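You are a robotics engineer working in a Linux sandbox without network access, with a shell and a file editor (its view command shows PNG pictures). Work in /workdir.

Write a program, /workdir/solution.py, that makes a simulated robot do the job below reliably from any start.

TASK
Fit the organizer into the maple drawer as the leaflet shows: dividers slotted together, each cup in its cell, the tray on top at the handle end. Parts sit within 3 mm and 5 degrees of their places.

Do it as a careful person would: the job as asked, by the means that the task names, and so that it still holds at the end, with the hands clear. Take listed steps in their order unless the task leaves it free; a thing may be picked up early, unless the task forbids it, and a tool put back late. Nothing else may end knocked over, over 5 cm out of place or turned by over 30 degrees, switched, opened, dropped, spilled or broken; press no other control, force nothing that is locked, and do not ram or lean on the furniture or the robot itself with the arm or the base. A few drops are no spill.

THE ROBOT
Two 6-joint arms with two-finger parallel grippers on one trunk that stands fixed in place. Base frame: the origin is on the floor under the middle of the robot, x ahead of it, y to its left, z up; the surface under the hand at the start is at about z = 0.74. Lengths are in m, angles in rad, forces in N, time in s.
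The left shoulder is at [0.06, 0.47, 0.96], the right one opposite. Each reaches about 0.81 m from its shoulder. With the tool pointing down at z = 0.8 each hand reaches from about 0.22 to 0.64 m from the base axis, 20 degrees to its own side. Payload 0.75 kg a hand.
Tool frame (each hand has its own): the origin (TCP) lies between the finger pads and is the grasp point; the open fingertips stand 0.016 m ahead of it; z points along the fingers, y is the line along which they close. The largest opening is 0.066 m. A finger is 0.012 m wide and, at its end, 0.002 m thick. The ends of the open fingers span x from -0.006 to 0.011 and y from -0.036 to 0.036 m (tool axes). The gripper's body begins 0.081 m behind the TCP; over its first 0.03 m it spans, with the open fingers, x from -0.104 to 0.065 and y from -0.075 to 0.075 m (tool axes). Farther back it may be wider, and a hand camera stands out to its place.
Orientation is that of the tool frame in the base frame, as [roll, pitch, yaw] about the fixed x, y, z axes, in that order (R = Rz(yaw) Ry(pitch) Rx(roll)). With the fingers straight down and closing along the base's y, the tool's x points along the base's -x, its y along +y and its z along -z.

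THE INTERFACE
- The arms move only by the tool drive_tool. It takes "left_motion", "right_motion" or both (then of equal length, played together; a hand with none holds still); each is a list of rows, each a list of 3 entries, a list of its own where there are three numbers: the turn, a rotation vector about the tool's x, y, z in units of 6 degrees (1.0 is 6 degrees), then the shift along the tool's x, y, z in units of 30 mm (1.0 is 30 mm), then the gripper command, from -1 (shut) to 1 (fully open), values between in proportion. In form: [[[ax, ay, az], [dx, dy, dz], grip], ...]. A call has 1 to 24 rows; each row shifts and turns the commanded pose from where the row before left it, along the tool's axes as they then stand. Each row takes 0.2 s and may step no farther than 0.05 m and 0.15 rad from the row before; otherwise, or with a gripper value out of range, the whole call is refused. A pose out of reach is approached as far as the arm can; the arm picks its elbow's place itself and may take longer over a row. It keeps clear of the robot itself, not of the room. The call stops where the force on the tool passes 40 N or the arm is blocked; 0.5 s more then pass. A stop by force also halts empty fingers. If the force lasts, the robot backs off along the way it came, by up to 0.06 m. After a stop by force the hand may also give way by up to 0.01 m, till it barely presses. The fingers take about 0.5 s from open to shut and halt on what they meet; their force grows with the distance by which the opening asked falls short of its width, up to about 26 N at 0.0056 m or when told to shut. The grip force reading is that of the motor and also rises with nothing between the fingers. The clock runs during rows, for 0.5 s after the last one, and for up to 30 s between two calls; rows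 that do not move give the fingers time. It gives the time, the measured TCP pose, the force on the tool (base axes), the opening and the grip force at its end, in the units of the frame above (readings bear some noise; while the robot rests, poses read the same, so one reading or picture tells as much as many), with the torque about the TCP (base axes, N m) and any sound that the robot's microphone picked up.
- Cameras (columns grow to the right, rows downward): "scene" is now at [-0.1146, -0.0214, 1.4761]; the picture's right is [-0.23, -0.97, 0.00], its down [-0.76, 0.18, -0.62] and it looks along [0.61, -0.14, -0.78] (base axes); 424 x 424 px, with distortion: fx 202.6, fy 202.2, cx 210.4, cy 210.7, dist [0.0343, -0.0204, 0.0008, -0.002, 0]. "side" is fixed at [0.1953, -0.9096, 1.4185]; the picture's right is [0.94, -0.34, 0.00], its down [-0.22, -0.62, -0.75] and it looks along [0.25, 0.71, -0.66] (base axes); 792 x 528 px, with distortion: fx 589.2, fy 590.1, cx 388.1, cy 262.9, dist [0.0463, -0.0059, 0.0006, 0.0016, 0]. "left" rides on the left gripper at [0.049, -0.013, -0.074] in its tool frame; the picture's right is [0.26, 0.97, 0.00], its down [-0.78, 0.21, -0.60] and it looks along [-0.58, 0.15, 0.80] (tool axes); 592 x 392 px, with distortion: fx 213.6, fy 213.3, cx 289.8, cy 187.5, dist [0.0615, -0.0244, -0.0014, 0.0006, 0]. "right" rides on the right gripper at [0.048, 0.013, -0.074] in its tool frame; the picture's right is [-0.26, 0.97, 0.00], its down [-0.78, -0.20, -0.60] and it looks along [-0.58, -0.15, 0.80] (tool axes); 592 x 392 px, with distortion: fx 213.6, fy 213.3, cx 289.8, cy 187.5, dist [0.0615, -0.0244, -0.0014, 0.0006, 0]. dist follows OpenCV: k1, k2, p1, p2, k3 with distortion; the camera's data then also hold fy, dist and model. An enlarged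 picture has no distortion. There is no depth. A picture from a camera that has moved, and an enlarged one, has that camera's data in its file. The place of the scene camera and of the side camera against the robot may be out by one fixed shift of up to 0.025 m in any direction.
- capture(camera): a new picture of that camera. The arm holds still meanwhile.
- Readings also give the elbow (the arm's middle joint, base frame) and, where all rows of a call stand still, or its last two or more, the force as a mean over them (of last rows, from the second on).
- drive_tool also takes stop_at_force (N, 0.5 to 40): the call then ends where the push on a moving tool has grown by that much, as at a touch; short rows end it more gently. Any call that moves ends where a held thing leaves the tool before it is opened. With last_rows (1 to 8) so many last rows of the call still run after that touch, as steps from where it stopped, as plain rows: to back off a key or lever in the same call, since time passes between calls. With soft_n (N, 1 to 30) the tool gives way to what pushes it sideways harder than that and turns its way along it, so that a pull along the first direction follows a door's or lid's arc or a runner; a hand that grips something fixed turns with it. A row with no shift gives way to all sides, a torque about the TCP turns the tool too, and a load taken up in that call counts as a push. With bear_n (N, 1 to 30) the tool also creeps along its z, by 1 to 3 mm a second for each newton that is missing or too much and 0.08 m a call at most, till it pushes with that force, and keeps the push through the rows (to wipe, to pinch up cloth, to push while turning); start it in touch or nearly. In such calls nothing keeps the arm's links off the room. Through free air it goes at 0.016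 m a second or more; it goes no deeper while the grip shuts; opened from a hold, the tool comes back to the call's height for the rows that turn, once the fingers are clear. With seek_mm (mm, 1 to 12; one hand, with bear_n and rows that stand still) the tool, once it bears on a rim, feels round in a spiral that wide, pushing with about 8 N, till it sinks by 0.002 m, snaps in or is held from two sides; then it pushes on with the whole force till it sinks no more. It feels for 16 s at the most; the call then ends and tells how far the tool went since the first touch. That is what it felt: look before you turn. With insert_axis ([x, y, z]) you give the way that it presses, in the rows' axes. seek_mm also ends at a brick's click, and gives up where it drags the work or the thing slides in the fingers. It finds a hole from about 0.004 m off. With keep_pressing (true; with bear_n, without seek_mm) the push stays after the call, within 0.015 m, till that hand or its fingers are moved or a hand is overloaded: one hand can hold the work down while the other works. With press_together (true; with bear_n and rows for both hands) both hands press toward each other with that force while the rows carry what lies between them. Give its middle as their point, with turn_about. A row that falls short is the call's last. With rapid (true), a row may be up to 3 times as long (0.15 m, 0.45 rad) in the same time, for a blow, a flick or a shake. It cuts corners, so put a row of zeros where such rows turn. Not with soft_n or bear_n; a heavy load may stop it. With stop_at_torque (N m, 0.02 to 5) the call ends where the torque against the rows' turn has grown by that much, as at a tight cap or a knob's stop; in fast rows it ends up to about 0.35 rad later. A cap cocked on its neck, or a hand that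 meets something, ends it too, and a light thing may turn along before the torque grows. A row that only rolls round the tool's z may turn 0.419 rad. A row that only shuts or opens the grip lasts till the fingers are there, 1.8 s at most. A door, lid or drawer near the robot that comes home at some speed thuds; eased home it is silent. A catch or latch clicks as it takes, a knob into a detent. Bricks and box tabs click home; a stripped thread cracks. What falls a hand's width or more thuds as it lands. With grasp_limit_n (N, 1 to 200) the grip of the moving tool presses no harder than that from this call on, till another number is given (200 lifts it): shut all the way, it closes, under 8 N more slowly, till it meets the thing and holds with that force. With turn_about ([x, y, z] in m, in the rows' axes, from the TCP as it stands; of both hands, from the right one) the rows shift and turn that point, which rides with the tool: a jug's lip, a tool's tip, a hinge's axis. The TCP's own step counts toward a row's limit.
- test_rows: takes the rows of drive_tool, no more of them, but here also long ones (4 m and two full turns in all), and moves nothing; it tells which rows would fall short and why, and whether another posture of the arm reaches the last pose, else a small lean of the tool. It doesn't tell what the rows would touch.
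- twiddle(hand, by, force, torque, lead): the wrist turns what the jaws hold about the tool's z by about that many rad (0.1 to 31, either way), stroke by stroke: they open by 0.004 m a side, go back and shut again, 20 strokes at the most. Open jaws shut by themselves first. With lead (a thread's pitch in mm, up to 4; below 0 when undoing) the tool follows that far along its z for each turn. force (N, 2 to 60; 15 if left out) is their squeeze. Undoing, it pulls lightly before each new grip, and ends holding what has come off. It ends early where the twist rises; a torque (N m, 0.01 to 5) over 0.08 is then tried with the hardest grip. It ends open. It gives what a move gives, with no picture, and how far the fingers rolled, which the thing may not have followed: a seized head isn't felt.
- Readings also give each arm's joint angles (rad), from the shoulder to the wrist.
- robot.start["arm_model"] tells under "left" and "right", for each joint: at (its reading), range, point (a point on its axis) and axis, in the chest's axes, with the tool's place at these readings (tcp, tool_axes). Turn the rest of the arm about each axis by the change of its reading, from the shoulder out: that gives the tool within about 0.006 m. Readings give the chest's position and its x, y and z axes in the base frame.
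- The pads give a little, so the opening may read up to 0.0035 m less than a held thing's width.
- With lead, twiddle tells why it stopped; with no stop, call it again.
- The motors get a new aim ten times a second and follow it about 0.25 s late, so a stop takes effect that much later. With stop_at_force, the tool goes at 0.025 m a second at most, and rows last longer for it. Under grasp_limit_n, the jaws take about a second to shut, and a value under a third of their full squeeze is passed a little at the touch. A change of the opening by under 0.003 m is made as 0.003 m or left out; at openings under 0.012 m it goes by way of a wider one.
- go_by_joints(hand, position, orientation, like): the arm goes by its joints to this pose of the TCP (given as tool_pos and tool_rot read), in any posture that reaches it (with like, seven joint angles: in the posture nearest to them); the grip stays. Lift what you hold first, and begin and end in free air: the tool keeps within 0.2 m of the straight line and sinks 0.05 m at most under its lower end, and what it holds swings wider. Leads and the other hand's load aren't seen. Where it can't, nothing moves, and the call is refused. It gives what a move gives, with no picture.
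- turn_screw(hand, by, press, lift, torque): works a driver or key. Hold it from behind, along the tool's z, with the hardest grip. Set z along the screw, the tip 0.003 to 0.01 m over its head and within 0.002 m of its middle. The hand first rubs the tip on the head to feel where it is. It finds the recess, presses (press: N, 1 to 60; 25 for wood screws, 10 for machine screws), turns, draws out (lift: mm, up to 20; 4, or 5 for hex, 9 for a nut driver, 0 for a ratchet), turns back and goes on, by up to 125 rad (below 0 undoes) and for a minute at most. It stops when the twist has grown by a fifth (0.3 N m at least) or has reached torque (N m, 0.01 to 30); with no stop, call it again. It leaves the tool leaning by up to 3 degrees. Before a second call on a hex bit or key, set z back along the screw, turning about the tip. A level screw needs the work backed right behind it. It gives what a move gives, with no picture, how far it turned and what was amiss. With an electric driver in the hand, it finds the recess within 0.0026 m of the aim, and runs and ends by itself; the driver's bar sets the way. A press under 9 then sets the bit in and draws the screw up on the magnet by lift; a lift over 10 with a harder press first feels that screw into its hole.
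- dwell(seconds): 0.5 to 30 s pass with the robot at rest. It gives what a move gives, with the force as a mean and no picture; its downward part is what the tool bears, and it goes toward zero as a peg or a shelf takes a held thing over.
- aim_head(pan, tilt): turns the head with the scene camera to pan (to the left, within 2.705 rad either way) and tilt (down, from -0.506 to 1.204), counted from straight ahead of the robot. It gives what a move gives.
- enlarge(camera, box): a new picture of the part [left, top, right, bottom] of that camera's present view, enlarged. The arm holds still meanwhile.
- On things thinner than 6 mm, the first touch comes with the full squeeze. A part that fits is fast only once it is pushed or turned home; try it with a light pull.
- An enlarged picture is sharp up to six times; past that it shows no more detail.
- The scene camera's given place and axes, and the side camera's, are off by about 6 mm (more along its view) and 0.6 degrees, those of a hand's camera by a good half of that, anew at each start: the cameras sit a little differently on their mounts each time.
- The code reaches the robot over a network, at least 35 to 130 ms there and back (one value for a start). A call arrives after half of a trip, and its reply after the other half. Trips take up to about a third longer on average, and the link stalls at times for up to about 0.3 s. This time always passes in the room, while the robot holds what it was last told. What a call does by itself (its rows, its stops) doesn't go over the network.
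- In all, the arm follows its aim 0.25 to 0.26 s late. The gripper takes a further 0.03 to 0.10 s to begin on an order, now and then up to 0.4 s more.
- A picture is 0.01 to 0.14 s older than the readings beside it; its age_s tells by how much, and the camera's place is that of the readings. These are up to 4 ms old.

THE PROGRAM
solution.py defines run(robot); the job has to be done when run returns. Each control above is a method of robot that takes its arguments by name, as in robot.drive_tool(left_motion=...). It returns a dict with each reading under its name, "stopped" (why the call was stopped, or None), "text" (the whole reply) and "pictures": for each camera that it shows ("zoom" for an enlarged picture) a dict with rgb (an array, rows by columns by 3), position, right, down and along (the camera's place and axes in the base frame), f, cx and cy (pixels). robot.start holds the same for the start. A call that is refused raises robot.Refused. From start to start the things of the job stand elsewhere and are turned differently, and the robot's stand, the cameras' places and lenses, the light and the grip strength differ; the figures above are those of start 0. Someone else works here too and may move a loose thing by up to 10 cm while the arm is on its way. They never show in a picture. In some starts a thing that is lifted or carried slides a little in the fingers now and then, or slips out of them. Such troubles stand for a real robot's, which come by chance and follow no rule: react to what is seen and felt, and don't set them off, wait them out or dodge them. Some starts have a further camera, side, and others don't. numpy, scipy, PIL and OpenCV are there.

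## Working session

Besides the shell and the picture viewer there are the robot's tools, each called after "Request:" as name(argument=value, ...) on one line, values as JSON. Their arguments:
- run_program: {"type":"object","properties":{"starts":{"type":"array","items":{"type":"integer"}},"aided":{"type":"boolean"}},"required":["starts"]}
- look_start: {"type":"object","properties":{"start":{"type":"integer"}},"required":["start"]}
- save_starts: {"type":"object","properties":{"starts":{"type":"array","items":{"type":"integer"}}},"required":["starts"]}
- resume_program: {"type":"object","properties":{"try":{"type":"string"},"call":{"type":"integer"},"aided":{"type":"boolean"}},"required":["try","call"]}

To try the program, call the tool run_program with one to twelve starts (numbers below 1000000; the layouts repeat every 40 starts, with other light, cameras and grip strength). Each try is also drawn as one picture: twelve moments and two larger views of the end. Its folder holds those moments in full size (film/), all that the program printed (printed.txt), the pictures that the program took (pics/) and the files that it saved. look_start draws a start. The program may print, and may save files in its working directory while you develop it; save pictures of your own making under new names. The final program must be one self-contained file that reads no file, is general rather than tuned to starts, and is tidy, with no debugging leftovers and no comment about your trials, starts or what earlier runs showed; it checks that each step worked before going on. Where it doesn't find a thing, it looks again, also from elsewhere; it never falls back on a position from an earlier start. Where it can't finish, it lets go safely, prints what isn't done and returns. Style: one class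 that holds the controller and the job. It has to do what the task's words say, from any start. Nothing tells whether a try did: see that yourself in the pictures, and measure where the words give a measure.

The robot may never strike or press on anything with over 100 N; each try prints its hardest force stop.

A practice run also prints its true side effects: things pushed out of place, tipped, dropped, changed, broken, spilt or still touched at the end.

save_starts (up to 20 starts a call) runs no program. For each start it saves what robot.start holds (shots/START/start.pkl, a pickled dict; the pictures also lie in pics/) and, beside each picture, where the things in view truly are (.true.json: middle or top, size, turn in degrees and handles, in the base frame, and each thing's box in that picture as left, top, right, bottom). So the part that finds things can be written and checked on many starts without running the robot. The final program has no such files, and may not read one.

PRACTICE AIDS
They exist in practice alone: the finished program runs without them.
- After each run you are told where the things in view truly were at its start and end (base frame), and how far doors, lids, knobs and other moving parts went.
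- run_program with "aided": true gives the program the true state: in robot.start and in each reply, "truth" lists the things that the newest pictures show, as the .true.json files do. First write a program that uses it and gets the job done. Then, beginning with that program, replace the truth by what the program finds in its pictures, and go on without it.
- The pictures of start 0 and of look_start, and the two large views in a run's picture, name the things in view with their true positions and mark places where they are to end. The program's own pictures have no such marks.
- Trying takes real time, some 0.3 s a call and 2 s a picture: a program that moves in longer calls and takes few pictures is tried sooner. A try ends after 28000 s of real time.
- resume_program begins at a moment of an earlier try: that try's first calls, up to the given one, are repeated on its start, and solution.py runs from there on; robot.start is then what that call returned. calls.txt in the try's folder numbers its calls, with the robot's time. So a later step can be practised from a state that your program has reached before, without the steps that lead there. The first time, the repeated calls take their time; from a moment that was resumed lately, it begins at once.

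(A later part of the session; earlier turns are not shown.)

View /workdir/v/a21.png

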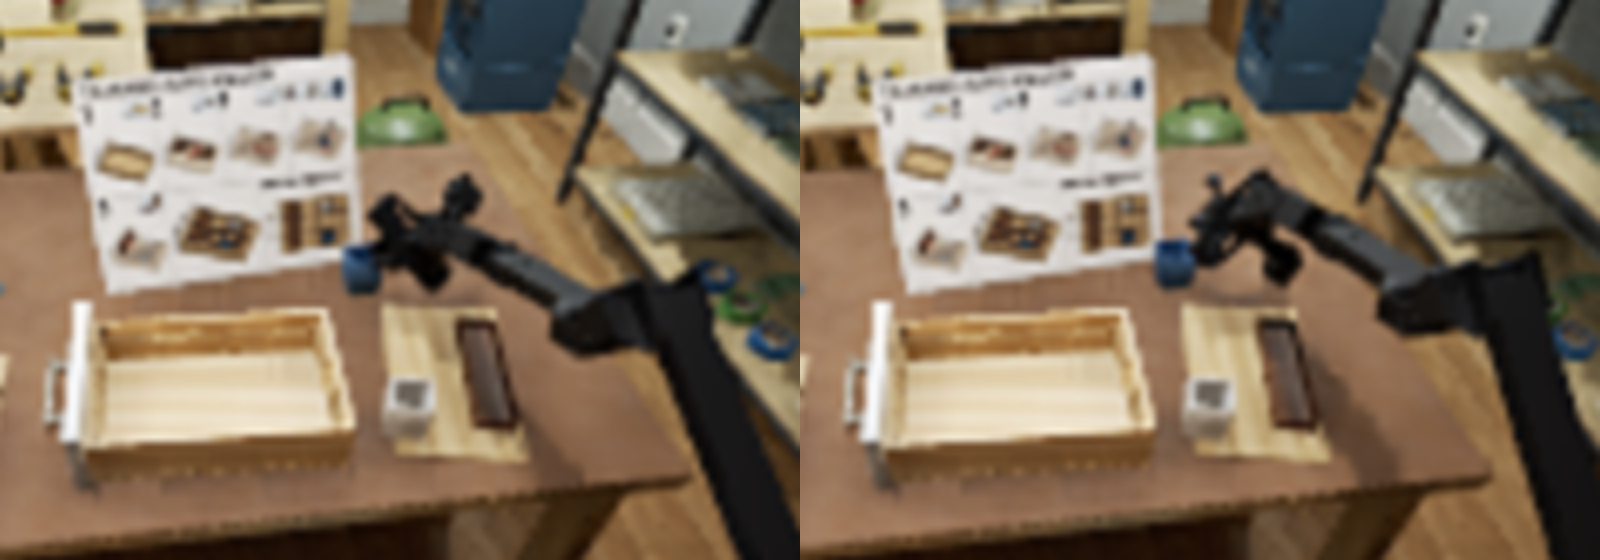

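```bash
cd /workdir; wc -l src/*.py; cat src/d_robot.py
```

```text
   191 src/a_geom.py
   235 src/b_vision.py
    67 src/b_wsearch.py
   231 src/c_arm.py
   430 src/d_robot.py
   594 src/e_job.py
   108 src/z_dev.py
  1856 total


# ---------------------------------------------------------------- the robot at work

# A joint stops short of its aim, and droops, by about this much (rad); the second row is per metre of reach.
FRICTION = np.array([[5.0, 2.0, 7.5, 2.3, 2.0, 6.5], [0, 27.0, 0, 0, 0, 0]]) * 1e-3
DROOP = np.array([[0, 0, 6.0, 0, 0, 0], [0, 50.0, 0, 0, 0, 0]]) * 1e-3
JOINT_ERROR = np.array([0.03, 0.025, 0.035, 0.06, 0.05, 0.04])
PLAY = spread(0.4, 0.17)
EMPTY = 1.2 * MM
BACK_OFF = frame((0, 0, -0.06))
CARRY = 0.125  # heights over the table
LINER_TOP = 0.048
HAND_OVER_COST, RELAY_COST, SETBACK_COST = 3.0, 5.0, 3.0
DRAG = frame((-0.033, 0, 0))
TRIES = 8
WATCH_FROM = {"left": (0.34, 0.32, 1.10), "right": (0.34, -0.46, 1.10)}
TABLE_MIDDLE = (0.5, -0.08, TABLE_Z)


class Fitter:
    """Estimates where everything is, drives the arms, and does the job.

    A step that doesn't work out raises RuntimeError; `work` then tries again from what it sees."""

    def __init__(self, robot):
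        self.robot = robot
        start = robot.start
        self.lens = start["pictures"]
        self.kind = {"drawer": "drawer", "rack": "rack", **{name: kind for name, (kind, _) in PLAN.items()}}
        self.grasps = {kind: make_grasps(kind) for kind in SHAPES if kind != "rack"}
        self.chain = {hand: make_chain(start["arm_model"][hand], np.array(start["chest position"])) for hand in HANDS}
        self.angles, self.width, self.grip, self.aim, self.trim, self.doubt = {}, {}, {}, {}, {}, {}
        self.opening = dict.fromkeys(HANDS, FULL_OPENING)
        self.note(start)
        nodes = ["scene camera", *self.kind] + [hand + part for hand in HANDS for part in ("", " joints", " camera")]
        self.slot = {name: slice(6 * k, 6 * k + 6) for k, name in enumerate(nodes)}
        self.covariance = np.zeros((6 * len(nodes),) * 2)
        self.parent, self.local, self.slack, self.mount = {}, {}, {}, {}
        for hand in HANDS:
            self.slack[hand], self.trim[hand], self.doubt[hand] = np.zeros(6), np.zeros((2, 6)), np.eye(18) * 0.003 ** 2
            self.reckon_aim(hand)
            self.mount[hand] = inv(forward(self.chain[hand], self.angles[hand])) @ camera_pose(self.lens[hand])
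            self.set(hand, hand + " joints", self.pose(hand + " joints"), PLAY)
            self.set(hand + " camera", hand, self.pose(hand) @ self.mount[hand], spread(2.5, 0.25))
            self.covariance[self.slot[hand + " joints"], self.slot[hand + " joints"]] = np.diag(JOINT_ERROR ** 2)
        self.lost = {"drawer", "rack", "white cup", "blue cup", "tray"}
        for name in self.lost:
            self.set(name, None, frame(TABLE_MIDDLE), np.zeros(6))
        for name, slot in zip(PLAN, (21, 63, -63, -21)):
            self.set(name, "rack", self.pose("rack") @ flat(0, slot * MM, 6 * MM), spread([2, 0.4, 0.2], [1.2, 0.1, 0.3]))
        self.keep_out = [block((-1, 2), (-2, 2), (0, TABLE_Z - 2 * MM)), block((-1, 0.185), (-2, 2), (0, 0.84))]
        self.eyes, self.focus, self.dragged = ["scene"], TABLE_MIDDLE, False
        self.attempt = self.setbacks = 0  # the failures so far with the present part, and with the present grasp

    # ------------------------------------------------------------ the estimate: a tree of poses

    def pose(self, name):
        if name is None:
            return np.eye(4)
        if name.endswith(" joints"):
            hand = name.split()[0]
            return forward(self.chain[hand], self.angles[hand] + self.slack[hand])
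        return self.pose(self.parent[name]) @ self.local[name]

    def influence(self, name):
        """How the errors of the state move a node, as twists about the base frame's origin."""
        if name is None:
            return np.zeros((6, len(self.covariance)))
        result = self.influence(self.parent.get(name))
        if name.endswith(" joints"):
            hand = name.split()[0]
            result[:, self.slot[name]] = screws(self.chain[hand], self.angles[hand] + self.slack[hand])
        else:
            result[:, self.slot[name]] = adjoint(self.pose(name))
        return result

    def set(self, name, parent, pose, deviations, about=None):
        """Starts a node afresh at a pose, riding on a parent."""
        self.parent[name], self.local[name] = parent, inv(self.pose(parent)) @ pose
        self.covariance[self.slot[name]] = self.covariance[:, self.slot[name]] = 0
        self.loosen(name, deviations, about)

    def loosen(self, name, deviations, about=None):
        """Allows that a node has moved, along and about the axes of the given pose or its own."""
        root = np.diag(deviations) if about is None else adjoint(inv(self.pose(name)) @ about) * deviations
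        self.covariance[self.slot[name], self.slot[name]] += root @ root.T

    def correct(self, change):
        for name, slot in self.slot.items():
            if name in self.local:
                self.local[name] = self.local[name] @ nudge(np.eye(4), change[slot])
            elif name.endswith(" joints"):
                self.slack[name.split()[0]] += change[slot]

    def estimate(self):
        return deepcopy({key: vars(self)[key] for key in ("parent", "local", "slack", "covariance")})

    def restore(self, estimate):
        vars(self).update(deepcopy(estimate))

    def forget(self, name):
        self.set(name, None, self.pose(name), np.zeros(6))
        self.lost.add(name)

    def known(self, *but):
        return [name for name in self.kind if name not in but and not {name, self.parent[name]} & self.lost]

    def riders(self, parent):
        return [name for name in PLAN if self.parent[name] == parent]

    def bodies(self, names):
        return [(SHAPES[self.kind[name]], self.pose(name)) for name in names]

    def corners(self, *names):
        return np.vstack([apply(pose, shape.corners) for shape, pose in self.bodies(names)])

    def overlap(self, name, poses):
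        """How deep a thing would reach into the table or into the other things, at one pose or at each of several."""
        shape, skin = SHAPES[self.kind[name]], 2.5 * MM
        core = (shape.points - skin * shape.faces.sum(1))[::3]
        return skin - distance(apply(poses, core), self.keep_out[:1] + self.bodies(self.known(name)), skin).min(-1)

    def possible(self, name):
        """Whether a held part lies between the finger pads, and a lost thing in nothing else."""
        hand = self.parent[name]
        if hand in HANDS:
            pads = apply(self.pose(hand), FINGERTIP / 2 + np.outer((-0.5, 0.5), (0, self.width[hand], 0)))
            return distance(pads, self.bodies([name])).max() < 0.015
        leeway = 0.0 if self.kind[name] in DIVIDERS else 6 * MM
        return name not in self.lost or self.overlap(name, lifted(self.pose(name), leeway)) < 3.5 * MM

    # ------------------------------------------------------------ looking

    def whole_view(self, camera):
        lens = self.lens[camera]
        return Record(pose=self.pose(camera + " camera"), f=lens["f"], centre=np.array([lens["cx"], lens["cy"]]),
                      size=np.array(lens["rgb"].shape[1::-1]))

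    def shoot(self, camera, box=None):
        """A picture, or an enlarged part of one."""
        if box is None:
            picture = self.robot.capture(camera=camera)["pictures"][camera]
        else:
            picture = self.robot.enlarge(camera=camera, box=np.round(box).astype(int).tolist())["pictures"]["zoom"]
        if camera in HANDS:
            self.angles[camera] = inverse(self.chain[camera], camera_pose(picture) @ inv(self.mount[camera]))
        return picture

    def close_ups(self, points):
        """Pictures enlarged to the given points, from every camera that faces them."""
        pictures = {}
        for camera in self.eyes:
            whole = self.whole_view(camera)
            pixels = project(whole, points)[0].clip(0, whole.size)
            if np.ptp(pixels, axis=0).min() > 4:
                half = np.clip(((np.ptp(pixels, axis=0) + 12) / whole.size).max(), 1 / 6, 1) * whole.size / 2
                middle = np.clip((pixels.min(0) + pixels.max(0)) / 2, half, whole.size - half)
                pictures[camera] = self.shoot(camera, np.r_[middle - half, middle + half])
        return pictures

    def panorama(self):
        """The whole work area, enlarged."""
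        whole = self.whole_view("scene")
        middles = project(whole, [(0.5, y, TABLE_Z + 0.02) for y in (0.3, -0.08, -0.45)])[0].round().clip(64, whole.size - 64)
        return stitch([self.shoot("scene", np.r_[middle - 64, middle + 64]) for middle in middles])

    def view(self, camera, picture):
        """The picture, seen from where the camera truly is, with the robot's own parts struck out."""
        view = make_view(picture)
        view.pose = self.pose(camera + " camera")
        ball = 0.045 * np.vstack([np.eye(3), -np.eye(3)])
        for hand in HANDS:
            pieces = [apply(self.pose(hand), piece) for piece in gripper(hand, self.width[hand])]
            if hand == camera:
                pieces = pieces[:2 * len(FINGER)]
            else:
                arm = np.split(limbs(self.chain[hand], self.angles[hand]), 2)
                pieces += [(limb[:, None] + ball).reshape(-1, 3) for limb in arm]
            for piece in pieces:
                pixels, depth = project(view, piece)
                if (depth > 0.008).any():
                    hull = cv2.convexHull(pixels[depth > 0.008].clip(-9000, 9000).astype(np.int32))
                    cv2.fillConvexPoly(view.free, hull, 0)
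                    cv2.polylines(view.free, [hull], True, 0, 1 + int(2 * MM * view.f / max(depth.max(), 0.1)))
        return view

    def measure(self, views, names, reach):
        """Corrects the estimate by the views of some cameras, and gives the match."""
        for last in (False, False, True):
            for camera, view in views.items():
                view.pose = self.pose(camera + " camera")
            slope = np.vstack([adjoint(frame(-self.pose(name)[:3, 3]))
                               @ (self.influence(name) - self.influence(camera + " camera"))
                               for camera in views for name in names])
            values, vectors = np.linalg.eigh(slope @ self.covariance @ slope.T)
            gain = self.covariance @ slope.T @ vectors[:, values > 1e-10] / np.sqrt(values[values > 1e-10])
            root = (slope @ gain).reshape(len(views), len(names), 6, -1)
            found = fit(list(views.values()), self.bodies([*names, *self.known(*names)]), root, reach)
            if found is None:
                return Record(merit=0, share=np.zeros(root.shape[:2]), count=np.zeros(root.shape[:2]))
            self.correct(gain @ found.state)
            if last or np.abs(root @ found.state / spread(12, 1.5)).max() < 1:
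                self.covariance -= gain @ (np.eye(gain.shape[1]) - np.linalg.inv(found.information)) @ gain.T
                self.covariance = (self.covariance + self.covariance.T) / 2
                return found
            reach = 3

    def weigh(self, pictures, names, guesses, reach=40):
        """Tries guesses about the first of these things on pictures, and keeps the first that no later one clearly beats.

        Gives for each thing the share of its edges that the pictures show."""
        views = {camera: self.view(camera, picture) for camera, picture in pictures.items()}
        start, best = self.estimate(), None
        for jostled in (False, True):
            for guess in guesses:
                self.restore(start)
                guess()
                if jostled:
                    self.loosen("drawer", spread([6, 6, 0], [0, 0, 1.5]))
                    for hand in HANDS:
                        self.loosen(hand, spread(2, 0.7))
                found = self.measure(views, names, reach)
                found.merit -= 200 * (not self.possible(names[0]))
                if best is None or found.merit > best.merit + 0.01 * abs(best.merit) + 5:
                    best, best.estimate = found, self.estimate()
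            if "drawer" in self.lost or not ((best.share < SURE) & (best.count > 50) & (np.array(names) == "drawer")).any():
                break
        self.restore(best.estimate)
        for camera, view in views.items():
            view.pose = self.pose(camera + " camera")
        weights, name = np.minimum(best.count, 50), names[0]
        shares = dict(zip(names, (best.share * weights).sum(0) / (weights.sum(0) + 2)))
        if self.kind[name] in DIVIDERS and shares[name] > CONFIRMED:
            self.orient(name, views.values())
        if not self.possible(name) or self.kind[name] in CUPS and self.wrong_colour(name, views.values()):
            shares[name] = 0.0
        return shares

    def orient(self, name, views):
        """A divider's outline is the same either way round and either way up; only its slots tell which it is."""
        poses, votes = self.pose(name) @ HALF_TURNS, np.array([4.0, 0, 0, 0])
        for view in views:
            votes += [slots_shown(view, (SHAPES[self.kind[name]], pose), self.bodies(self.known(name))) for pose in poses]
        if votes.argmax():
            self.set(name, self.parent[name], poses[votes.argmax()], spread(3, 2))
            if name not in self.lost:
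                raise RuntimeError(f"the {name} is the other way round")

    def wrong_colour(self, name, views):
        """The cups have the same outline; only their colour tells them apart."""
        seen = [ratio for view in views for ratio in blueness(view, *self.bodies([name]), self.bodies(self.known(name)))]
        return len(seen) > 10 and (np.percentile(seen, 80) > 0.3) != (self.kind[name] == "blue")

    def look(self, names, guesses):
        return self.weigh(self.close_ups(self.corners(*names)), names, guesses)

    # ------------------------------------------------------------ moving

    def note(self, reply):
        for hand in HANDS:
            turn = Rotation.from_euler("xyz", reply[hand + "_tool_rot"]).as_matrix()
            self.angles[hand] = inverse(self.chain[hand], frame(reply[hand + "_tool_pos"], turn))
            self.width[hand] = reply[hand + "_grip_width"]

    def joints(self, hand, poses):
        """The joint readings at which the tool is truly at these poses."""
        return inverse(self.chain[hand], poses @ inv(self.local[hand])) - self.slack[hand]

    def command(self, hand, postures, ways):
        """The poses to command so that joints which come these ways (-1 to 1) stop in these postures."""
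        points = limbs(self.chain[hand], postures)
        reach = np.linalg.norm(points[..., -1, :2] - points[..., 0, :2], axis=-1, keepdims=True)
        droop, friction = (table[0] + reach * table[1] + trim for table, trim in zip((DROOP, FRICTION), self.trim[hand]))
        return forward(self.chain[hand], postures - droop + ways * np.maximum(friction, 0))

    def reckon_aim(self, hand):
        """Takes the commanded pose, which no reading gives, to be about where the arm rests."""
        self.aim[hand] = self.command(hand, self.angles[hand], 0)
        root = adjoint(frame(self.aim[hand][:3, 3])) * spread(6, 1)
        self.doubt[hand][:6] = self.doubt[hand][:, :6] = 0
        self.doubt[hand][:6, :6] = root @ root.T

    def learn(self, hand, goal, way, travel):
        """Corrects the reckoned aim, the droop and the friction by how far from its goal the arm has stopped."""
        doubt = self.doubt[hand]
        doubt += np.diag(np.repeat([0, 0.003, 0.0012], 6) ** 2) * (0.05 + min(travel / 0.5, 1))
        slope = np.c_[np.linalg.pinv(screws(self.chain[hand], goal)), np.eye(6), -np.diag(way)]
        noise = np.diag((0.0025 + 0.02 * (1 - np.abs(way))) ** 2)
        gain = doubt @ slope.T @ np.linalg.inv(slope @ doubt @ slope.T + noise)
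        change = (gain @ (self.angles[hand] - goal)).reshape(3, 6)
        doubt -= gain @ slope @ doubt
        self.aim[hand] = nudge(np.eye(4), change[0]) @ self.aim[hand]
        self.trim[hand] += change[1:]

    def drive(self, hand, aims):
        """Plays commanded poses as rows."""
        rows, before, grip = [], self.angles[hand], 2 * self.opening[hand] / FULL_OPENING - 1
        for aim in aims:
            step = offset(np.eye(4), inv(self.aim[hand]) @ aim)
            count = int(max(np.linalg.norm(step[:3]) / 0.045, np.linalg.norm(step[3:]) / 0.14)) + 1
            for k in range(count):
                shift = rot(-step[3:] * k / count) @ step[:3] / count
                rows.append([(step[3:] / count / (6 * DEG)).tolist(), (shift / 0.03).tolist(), grip])
            self.aim[hand] = aim
        for first in range(0, len(rows), 24):
            reply = self.robot.drive_tool(**{hand + "_motion": rows[first:first + 24]})
            self.note(reply)
            trouble = reply["stopped"] or ("out of reach" in reply["text"] and "the arm fell short")
            if trouble:
                self.reckon_aim(hand)
                break
        # The part of the arm's error that the joint offsets don't explain changes as the arm moves.
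        kept, slot = np.exp(-0.03 - np.abs(self.angles[hand] - before).max() / 0.3), self.slot[hand]
        self.local[hand] = nudge(np.eye(4), kept * offset(np.eye(4), self.local[hand]))
        self.covariance[slot] *= kept
        self.covariance[:, slot] *= kept
        self.loosen(hand, PLAY * np.sqrt(1 - kept ** 2))
        for name in PLAN:
            if self.parent[name] in HANDS and self.width[self.parent[name]] < self.grip[self.parent[name]].width / 3:
                self.forget(name)
                trouble = "it slipped out of the fingers"
        if trouble:
            raise RuntimeError(trouble)

    def follow(self, hand, postures, free=True):
        """Leads the joints through postures, one to a row; learns from the result if nothing is touched."""
        steps = np.diff(np.vstack([self.angles[hand], postures]), axis=0)
        travel = np.abs(steps).max(1, keepdims=True) + 1e-9
        ways = np.clip(steps / travel * travel.sum() / 1.2e-3, -1, 1)
        aims = self.command(hand, postures, ways)
        self.drive(hand, [*aims, aims[-1], aims[-1]])
        if free:
            moved = np.abs(steps[-3:].sum(0)) > 1.2e-3
            self.learn(hand, postures[-1], ways[-1] * moved, travel.sum())
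        else:
            self.loosen("drawer", spread([1.2, 1.2, 0], [0, 0, 0.3]))

    def move(self, hand, goal, speed=0.07, free=True):
        """Takes the tool straight to a pose."""
        start = self.pose(hand)
        twist = offset(start, goal)
        count = int(max(np.linalg.norm(twist[:3]), 0.2 * np.linalg.norm(twist[3:])) / speed / 0.2) + 2
        self.follow(hand, self.joints(hand, np.array([nudge(start, twist * share) for share in eased(count)])), free)

    def steer(self, hand, goal, points, tolerance, tries=5):
        """Moves till points that ride with the tool are within a tolerance (mm, level and upright) of where the goal has them."""
        points = apply(inv(self.pose(hand)), points)
        for _ in range(tries):
            miss = (apply(goal, points) - apply(self.pose(hand), points)) / MM
            if np.linalg.norm(miss / np.repeat(tolerance, (2, 1)), axis=1).max() < 1:
                break
            self.move(hand, goal)

    def jaws(self, hand, opening):
        if opening != self.opening[hand]:
            self.opening[hand] = opening
            self.drive(hand, [self.aim[hand]] * 2)

    def obstacles(self, *but):
        return self.keep_out + self.bodies(self.known(*but))

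    def cloud(self, hand):
        """Points on the gripper and on what it holds, in the tool's frame."""
        parts = [apply(self.local[name], SHAPES[self.kind[name]].points[::8]) for name in self.riders(hand)]
        return np.vstack([gripper_points(hand, self.width[hand])[0], *parts])

    def clearance(self, hand, postures):
        """The least distance of the arm from everything else in each posture, up to 3 cm."""
        other = PARTNER[hand]
        points = apply(forward(self.chain[hand], postures + self.slack[hand]), self.cloud(hand))
        gap = distance(points, self.obstacles(*self.riders(hand))).min(-1)
        for theirs, room in ((apply(self.pose(other), self.cloud(other)), 0.0),
                             (limbs(self.chain[other], self.angles[other]), 0.06)):
            tree = cKDTree(theirs)
            for mine, own in ((points, 0.0), (limbs(self.chain[hand], postures), 0.06)):
                gap = np.minimum(gap, tree.query(mine, distance_upper_bound=0.03 + room + own)[0].min(-1) - room - own)
        return gap

    def travel(self, hand, goal):
        """Goes to a posture by a way that keeps clear of everything."""
        start, chain, shares = self.angles[hand], self.chain[hand], np.linspace(0, 1, 25)
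        ends = self.clearance(hand, np.array([start, goal]))
        need = np.minimum(0.025, np.interp(shares, [0, 0.15, 0.85, 1], [ends[0] - MM, 0.025, 0.025, ends[1] - MM]))
        random = np.random.default_rng(0)
        routes = [np.linspace(start, goal, 4)]
        # Detours go upward or toward the robot, either all along the way or before and after it.
        for size, way, lead in product(np.linspace(0.04, 0.33, 30), ((-0.3, 0, 1), (-1, 0, 0.3)), (1 / 3, 0)):
            twist = size * (np.r_[way, 0, 0, 0] + random.normal(size=6) * spread(300, 50))
            pulls = [inverse(chain, nudge(forward(chain, start + share * (goal - start)), twist)) for share in (lead, 1 - lead)]
            routes.append(np.array([start, *pulls, goal]))
        best = -np.inf, None
        for route in routes:
            path = curve(route, shares)
            if np.isfinite(strain(chain, path[3:-3])).all():
                best = max(best, ((self.clearance(hand, path) - need).min(), route), key=lambda entry: entry[0])
                if best[0] >= 0:
                    break
        if best[0] < -0.018:
            raise RuntimeError("no free way for the arm")
        length = np.abs(np.diff(curve(best[1], shares), axis=0) * [1.3, 1.3, 1.3, 1, 1, 0.7]).max(1).sum()
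        self.follow(hand, curve(best[1], eased(int(length / (0.085 if self.riders(hand) else 0.11)) + 3)))

    def retire(self, hand):
        """Takes a hand away from the work, to where its camera watches the point of interest."""
        rolls = np.linspace(-1.5, 1.5, 7)
        poses = np.array([pointing(WATCH_FROM[hand], self.focus, roll) for roll in rolls]) @ frame(axes=rot([0, 0.22, 0]))
        postures = inverse(self.chain[hand], poses)
        posture = postures[np.argmin(strain(self.chain[hand], postures) + 0.1 * rolls ** 2)]
        if np.abs(self.angles[hand] - posture).max() > 0.12:
            if self.riders(hand):
                self.lift(hand)
            elif self.pose(hand)[2, 3] < TABLE_Z + CARRY or self.clearance(hand, self.angles[hand][None])[0] < 0.02:
                self.move(hand, self.pose(hand) @ BACK_OFF)
            self.travel(hand, posture)
        if not self.riders(hand):
            self.jaws(hand, FULL_OPENING)

    def attend(self, point, hands=HANDS):
        self.focus = point
        for hand in hands:
            self.retire(hand)

    def lift(self, hand, height=CARRY):
        """Raises what a hand holds clear of everything on the table, or as far as the arm reaches."""
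        for rise in np.arange(TABLE_Z + height - self.corners(*self.riders(hand))[:, 2].min(), 0.01, -0.01):
            goal = lifted(self.pose(hand), rise)
            if self.joints(hand, goal)[2] > BENT - 0.1:
                self.move(hand, goal)
                break
```

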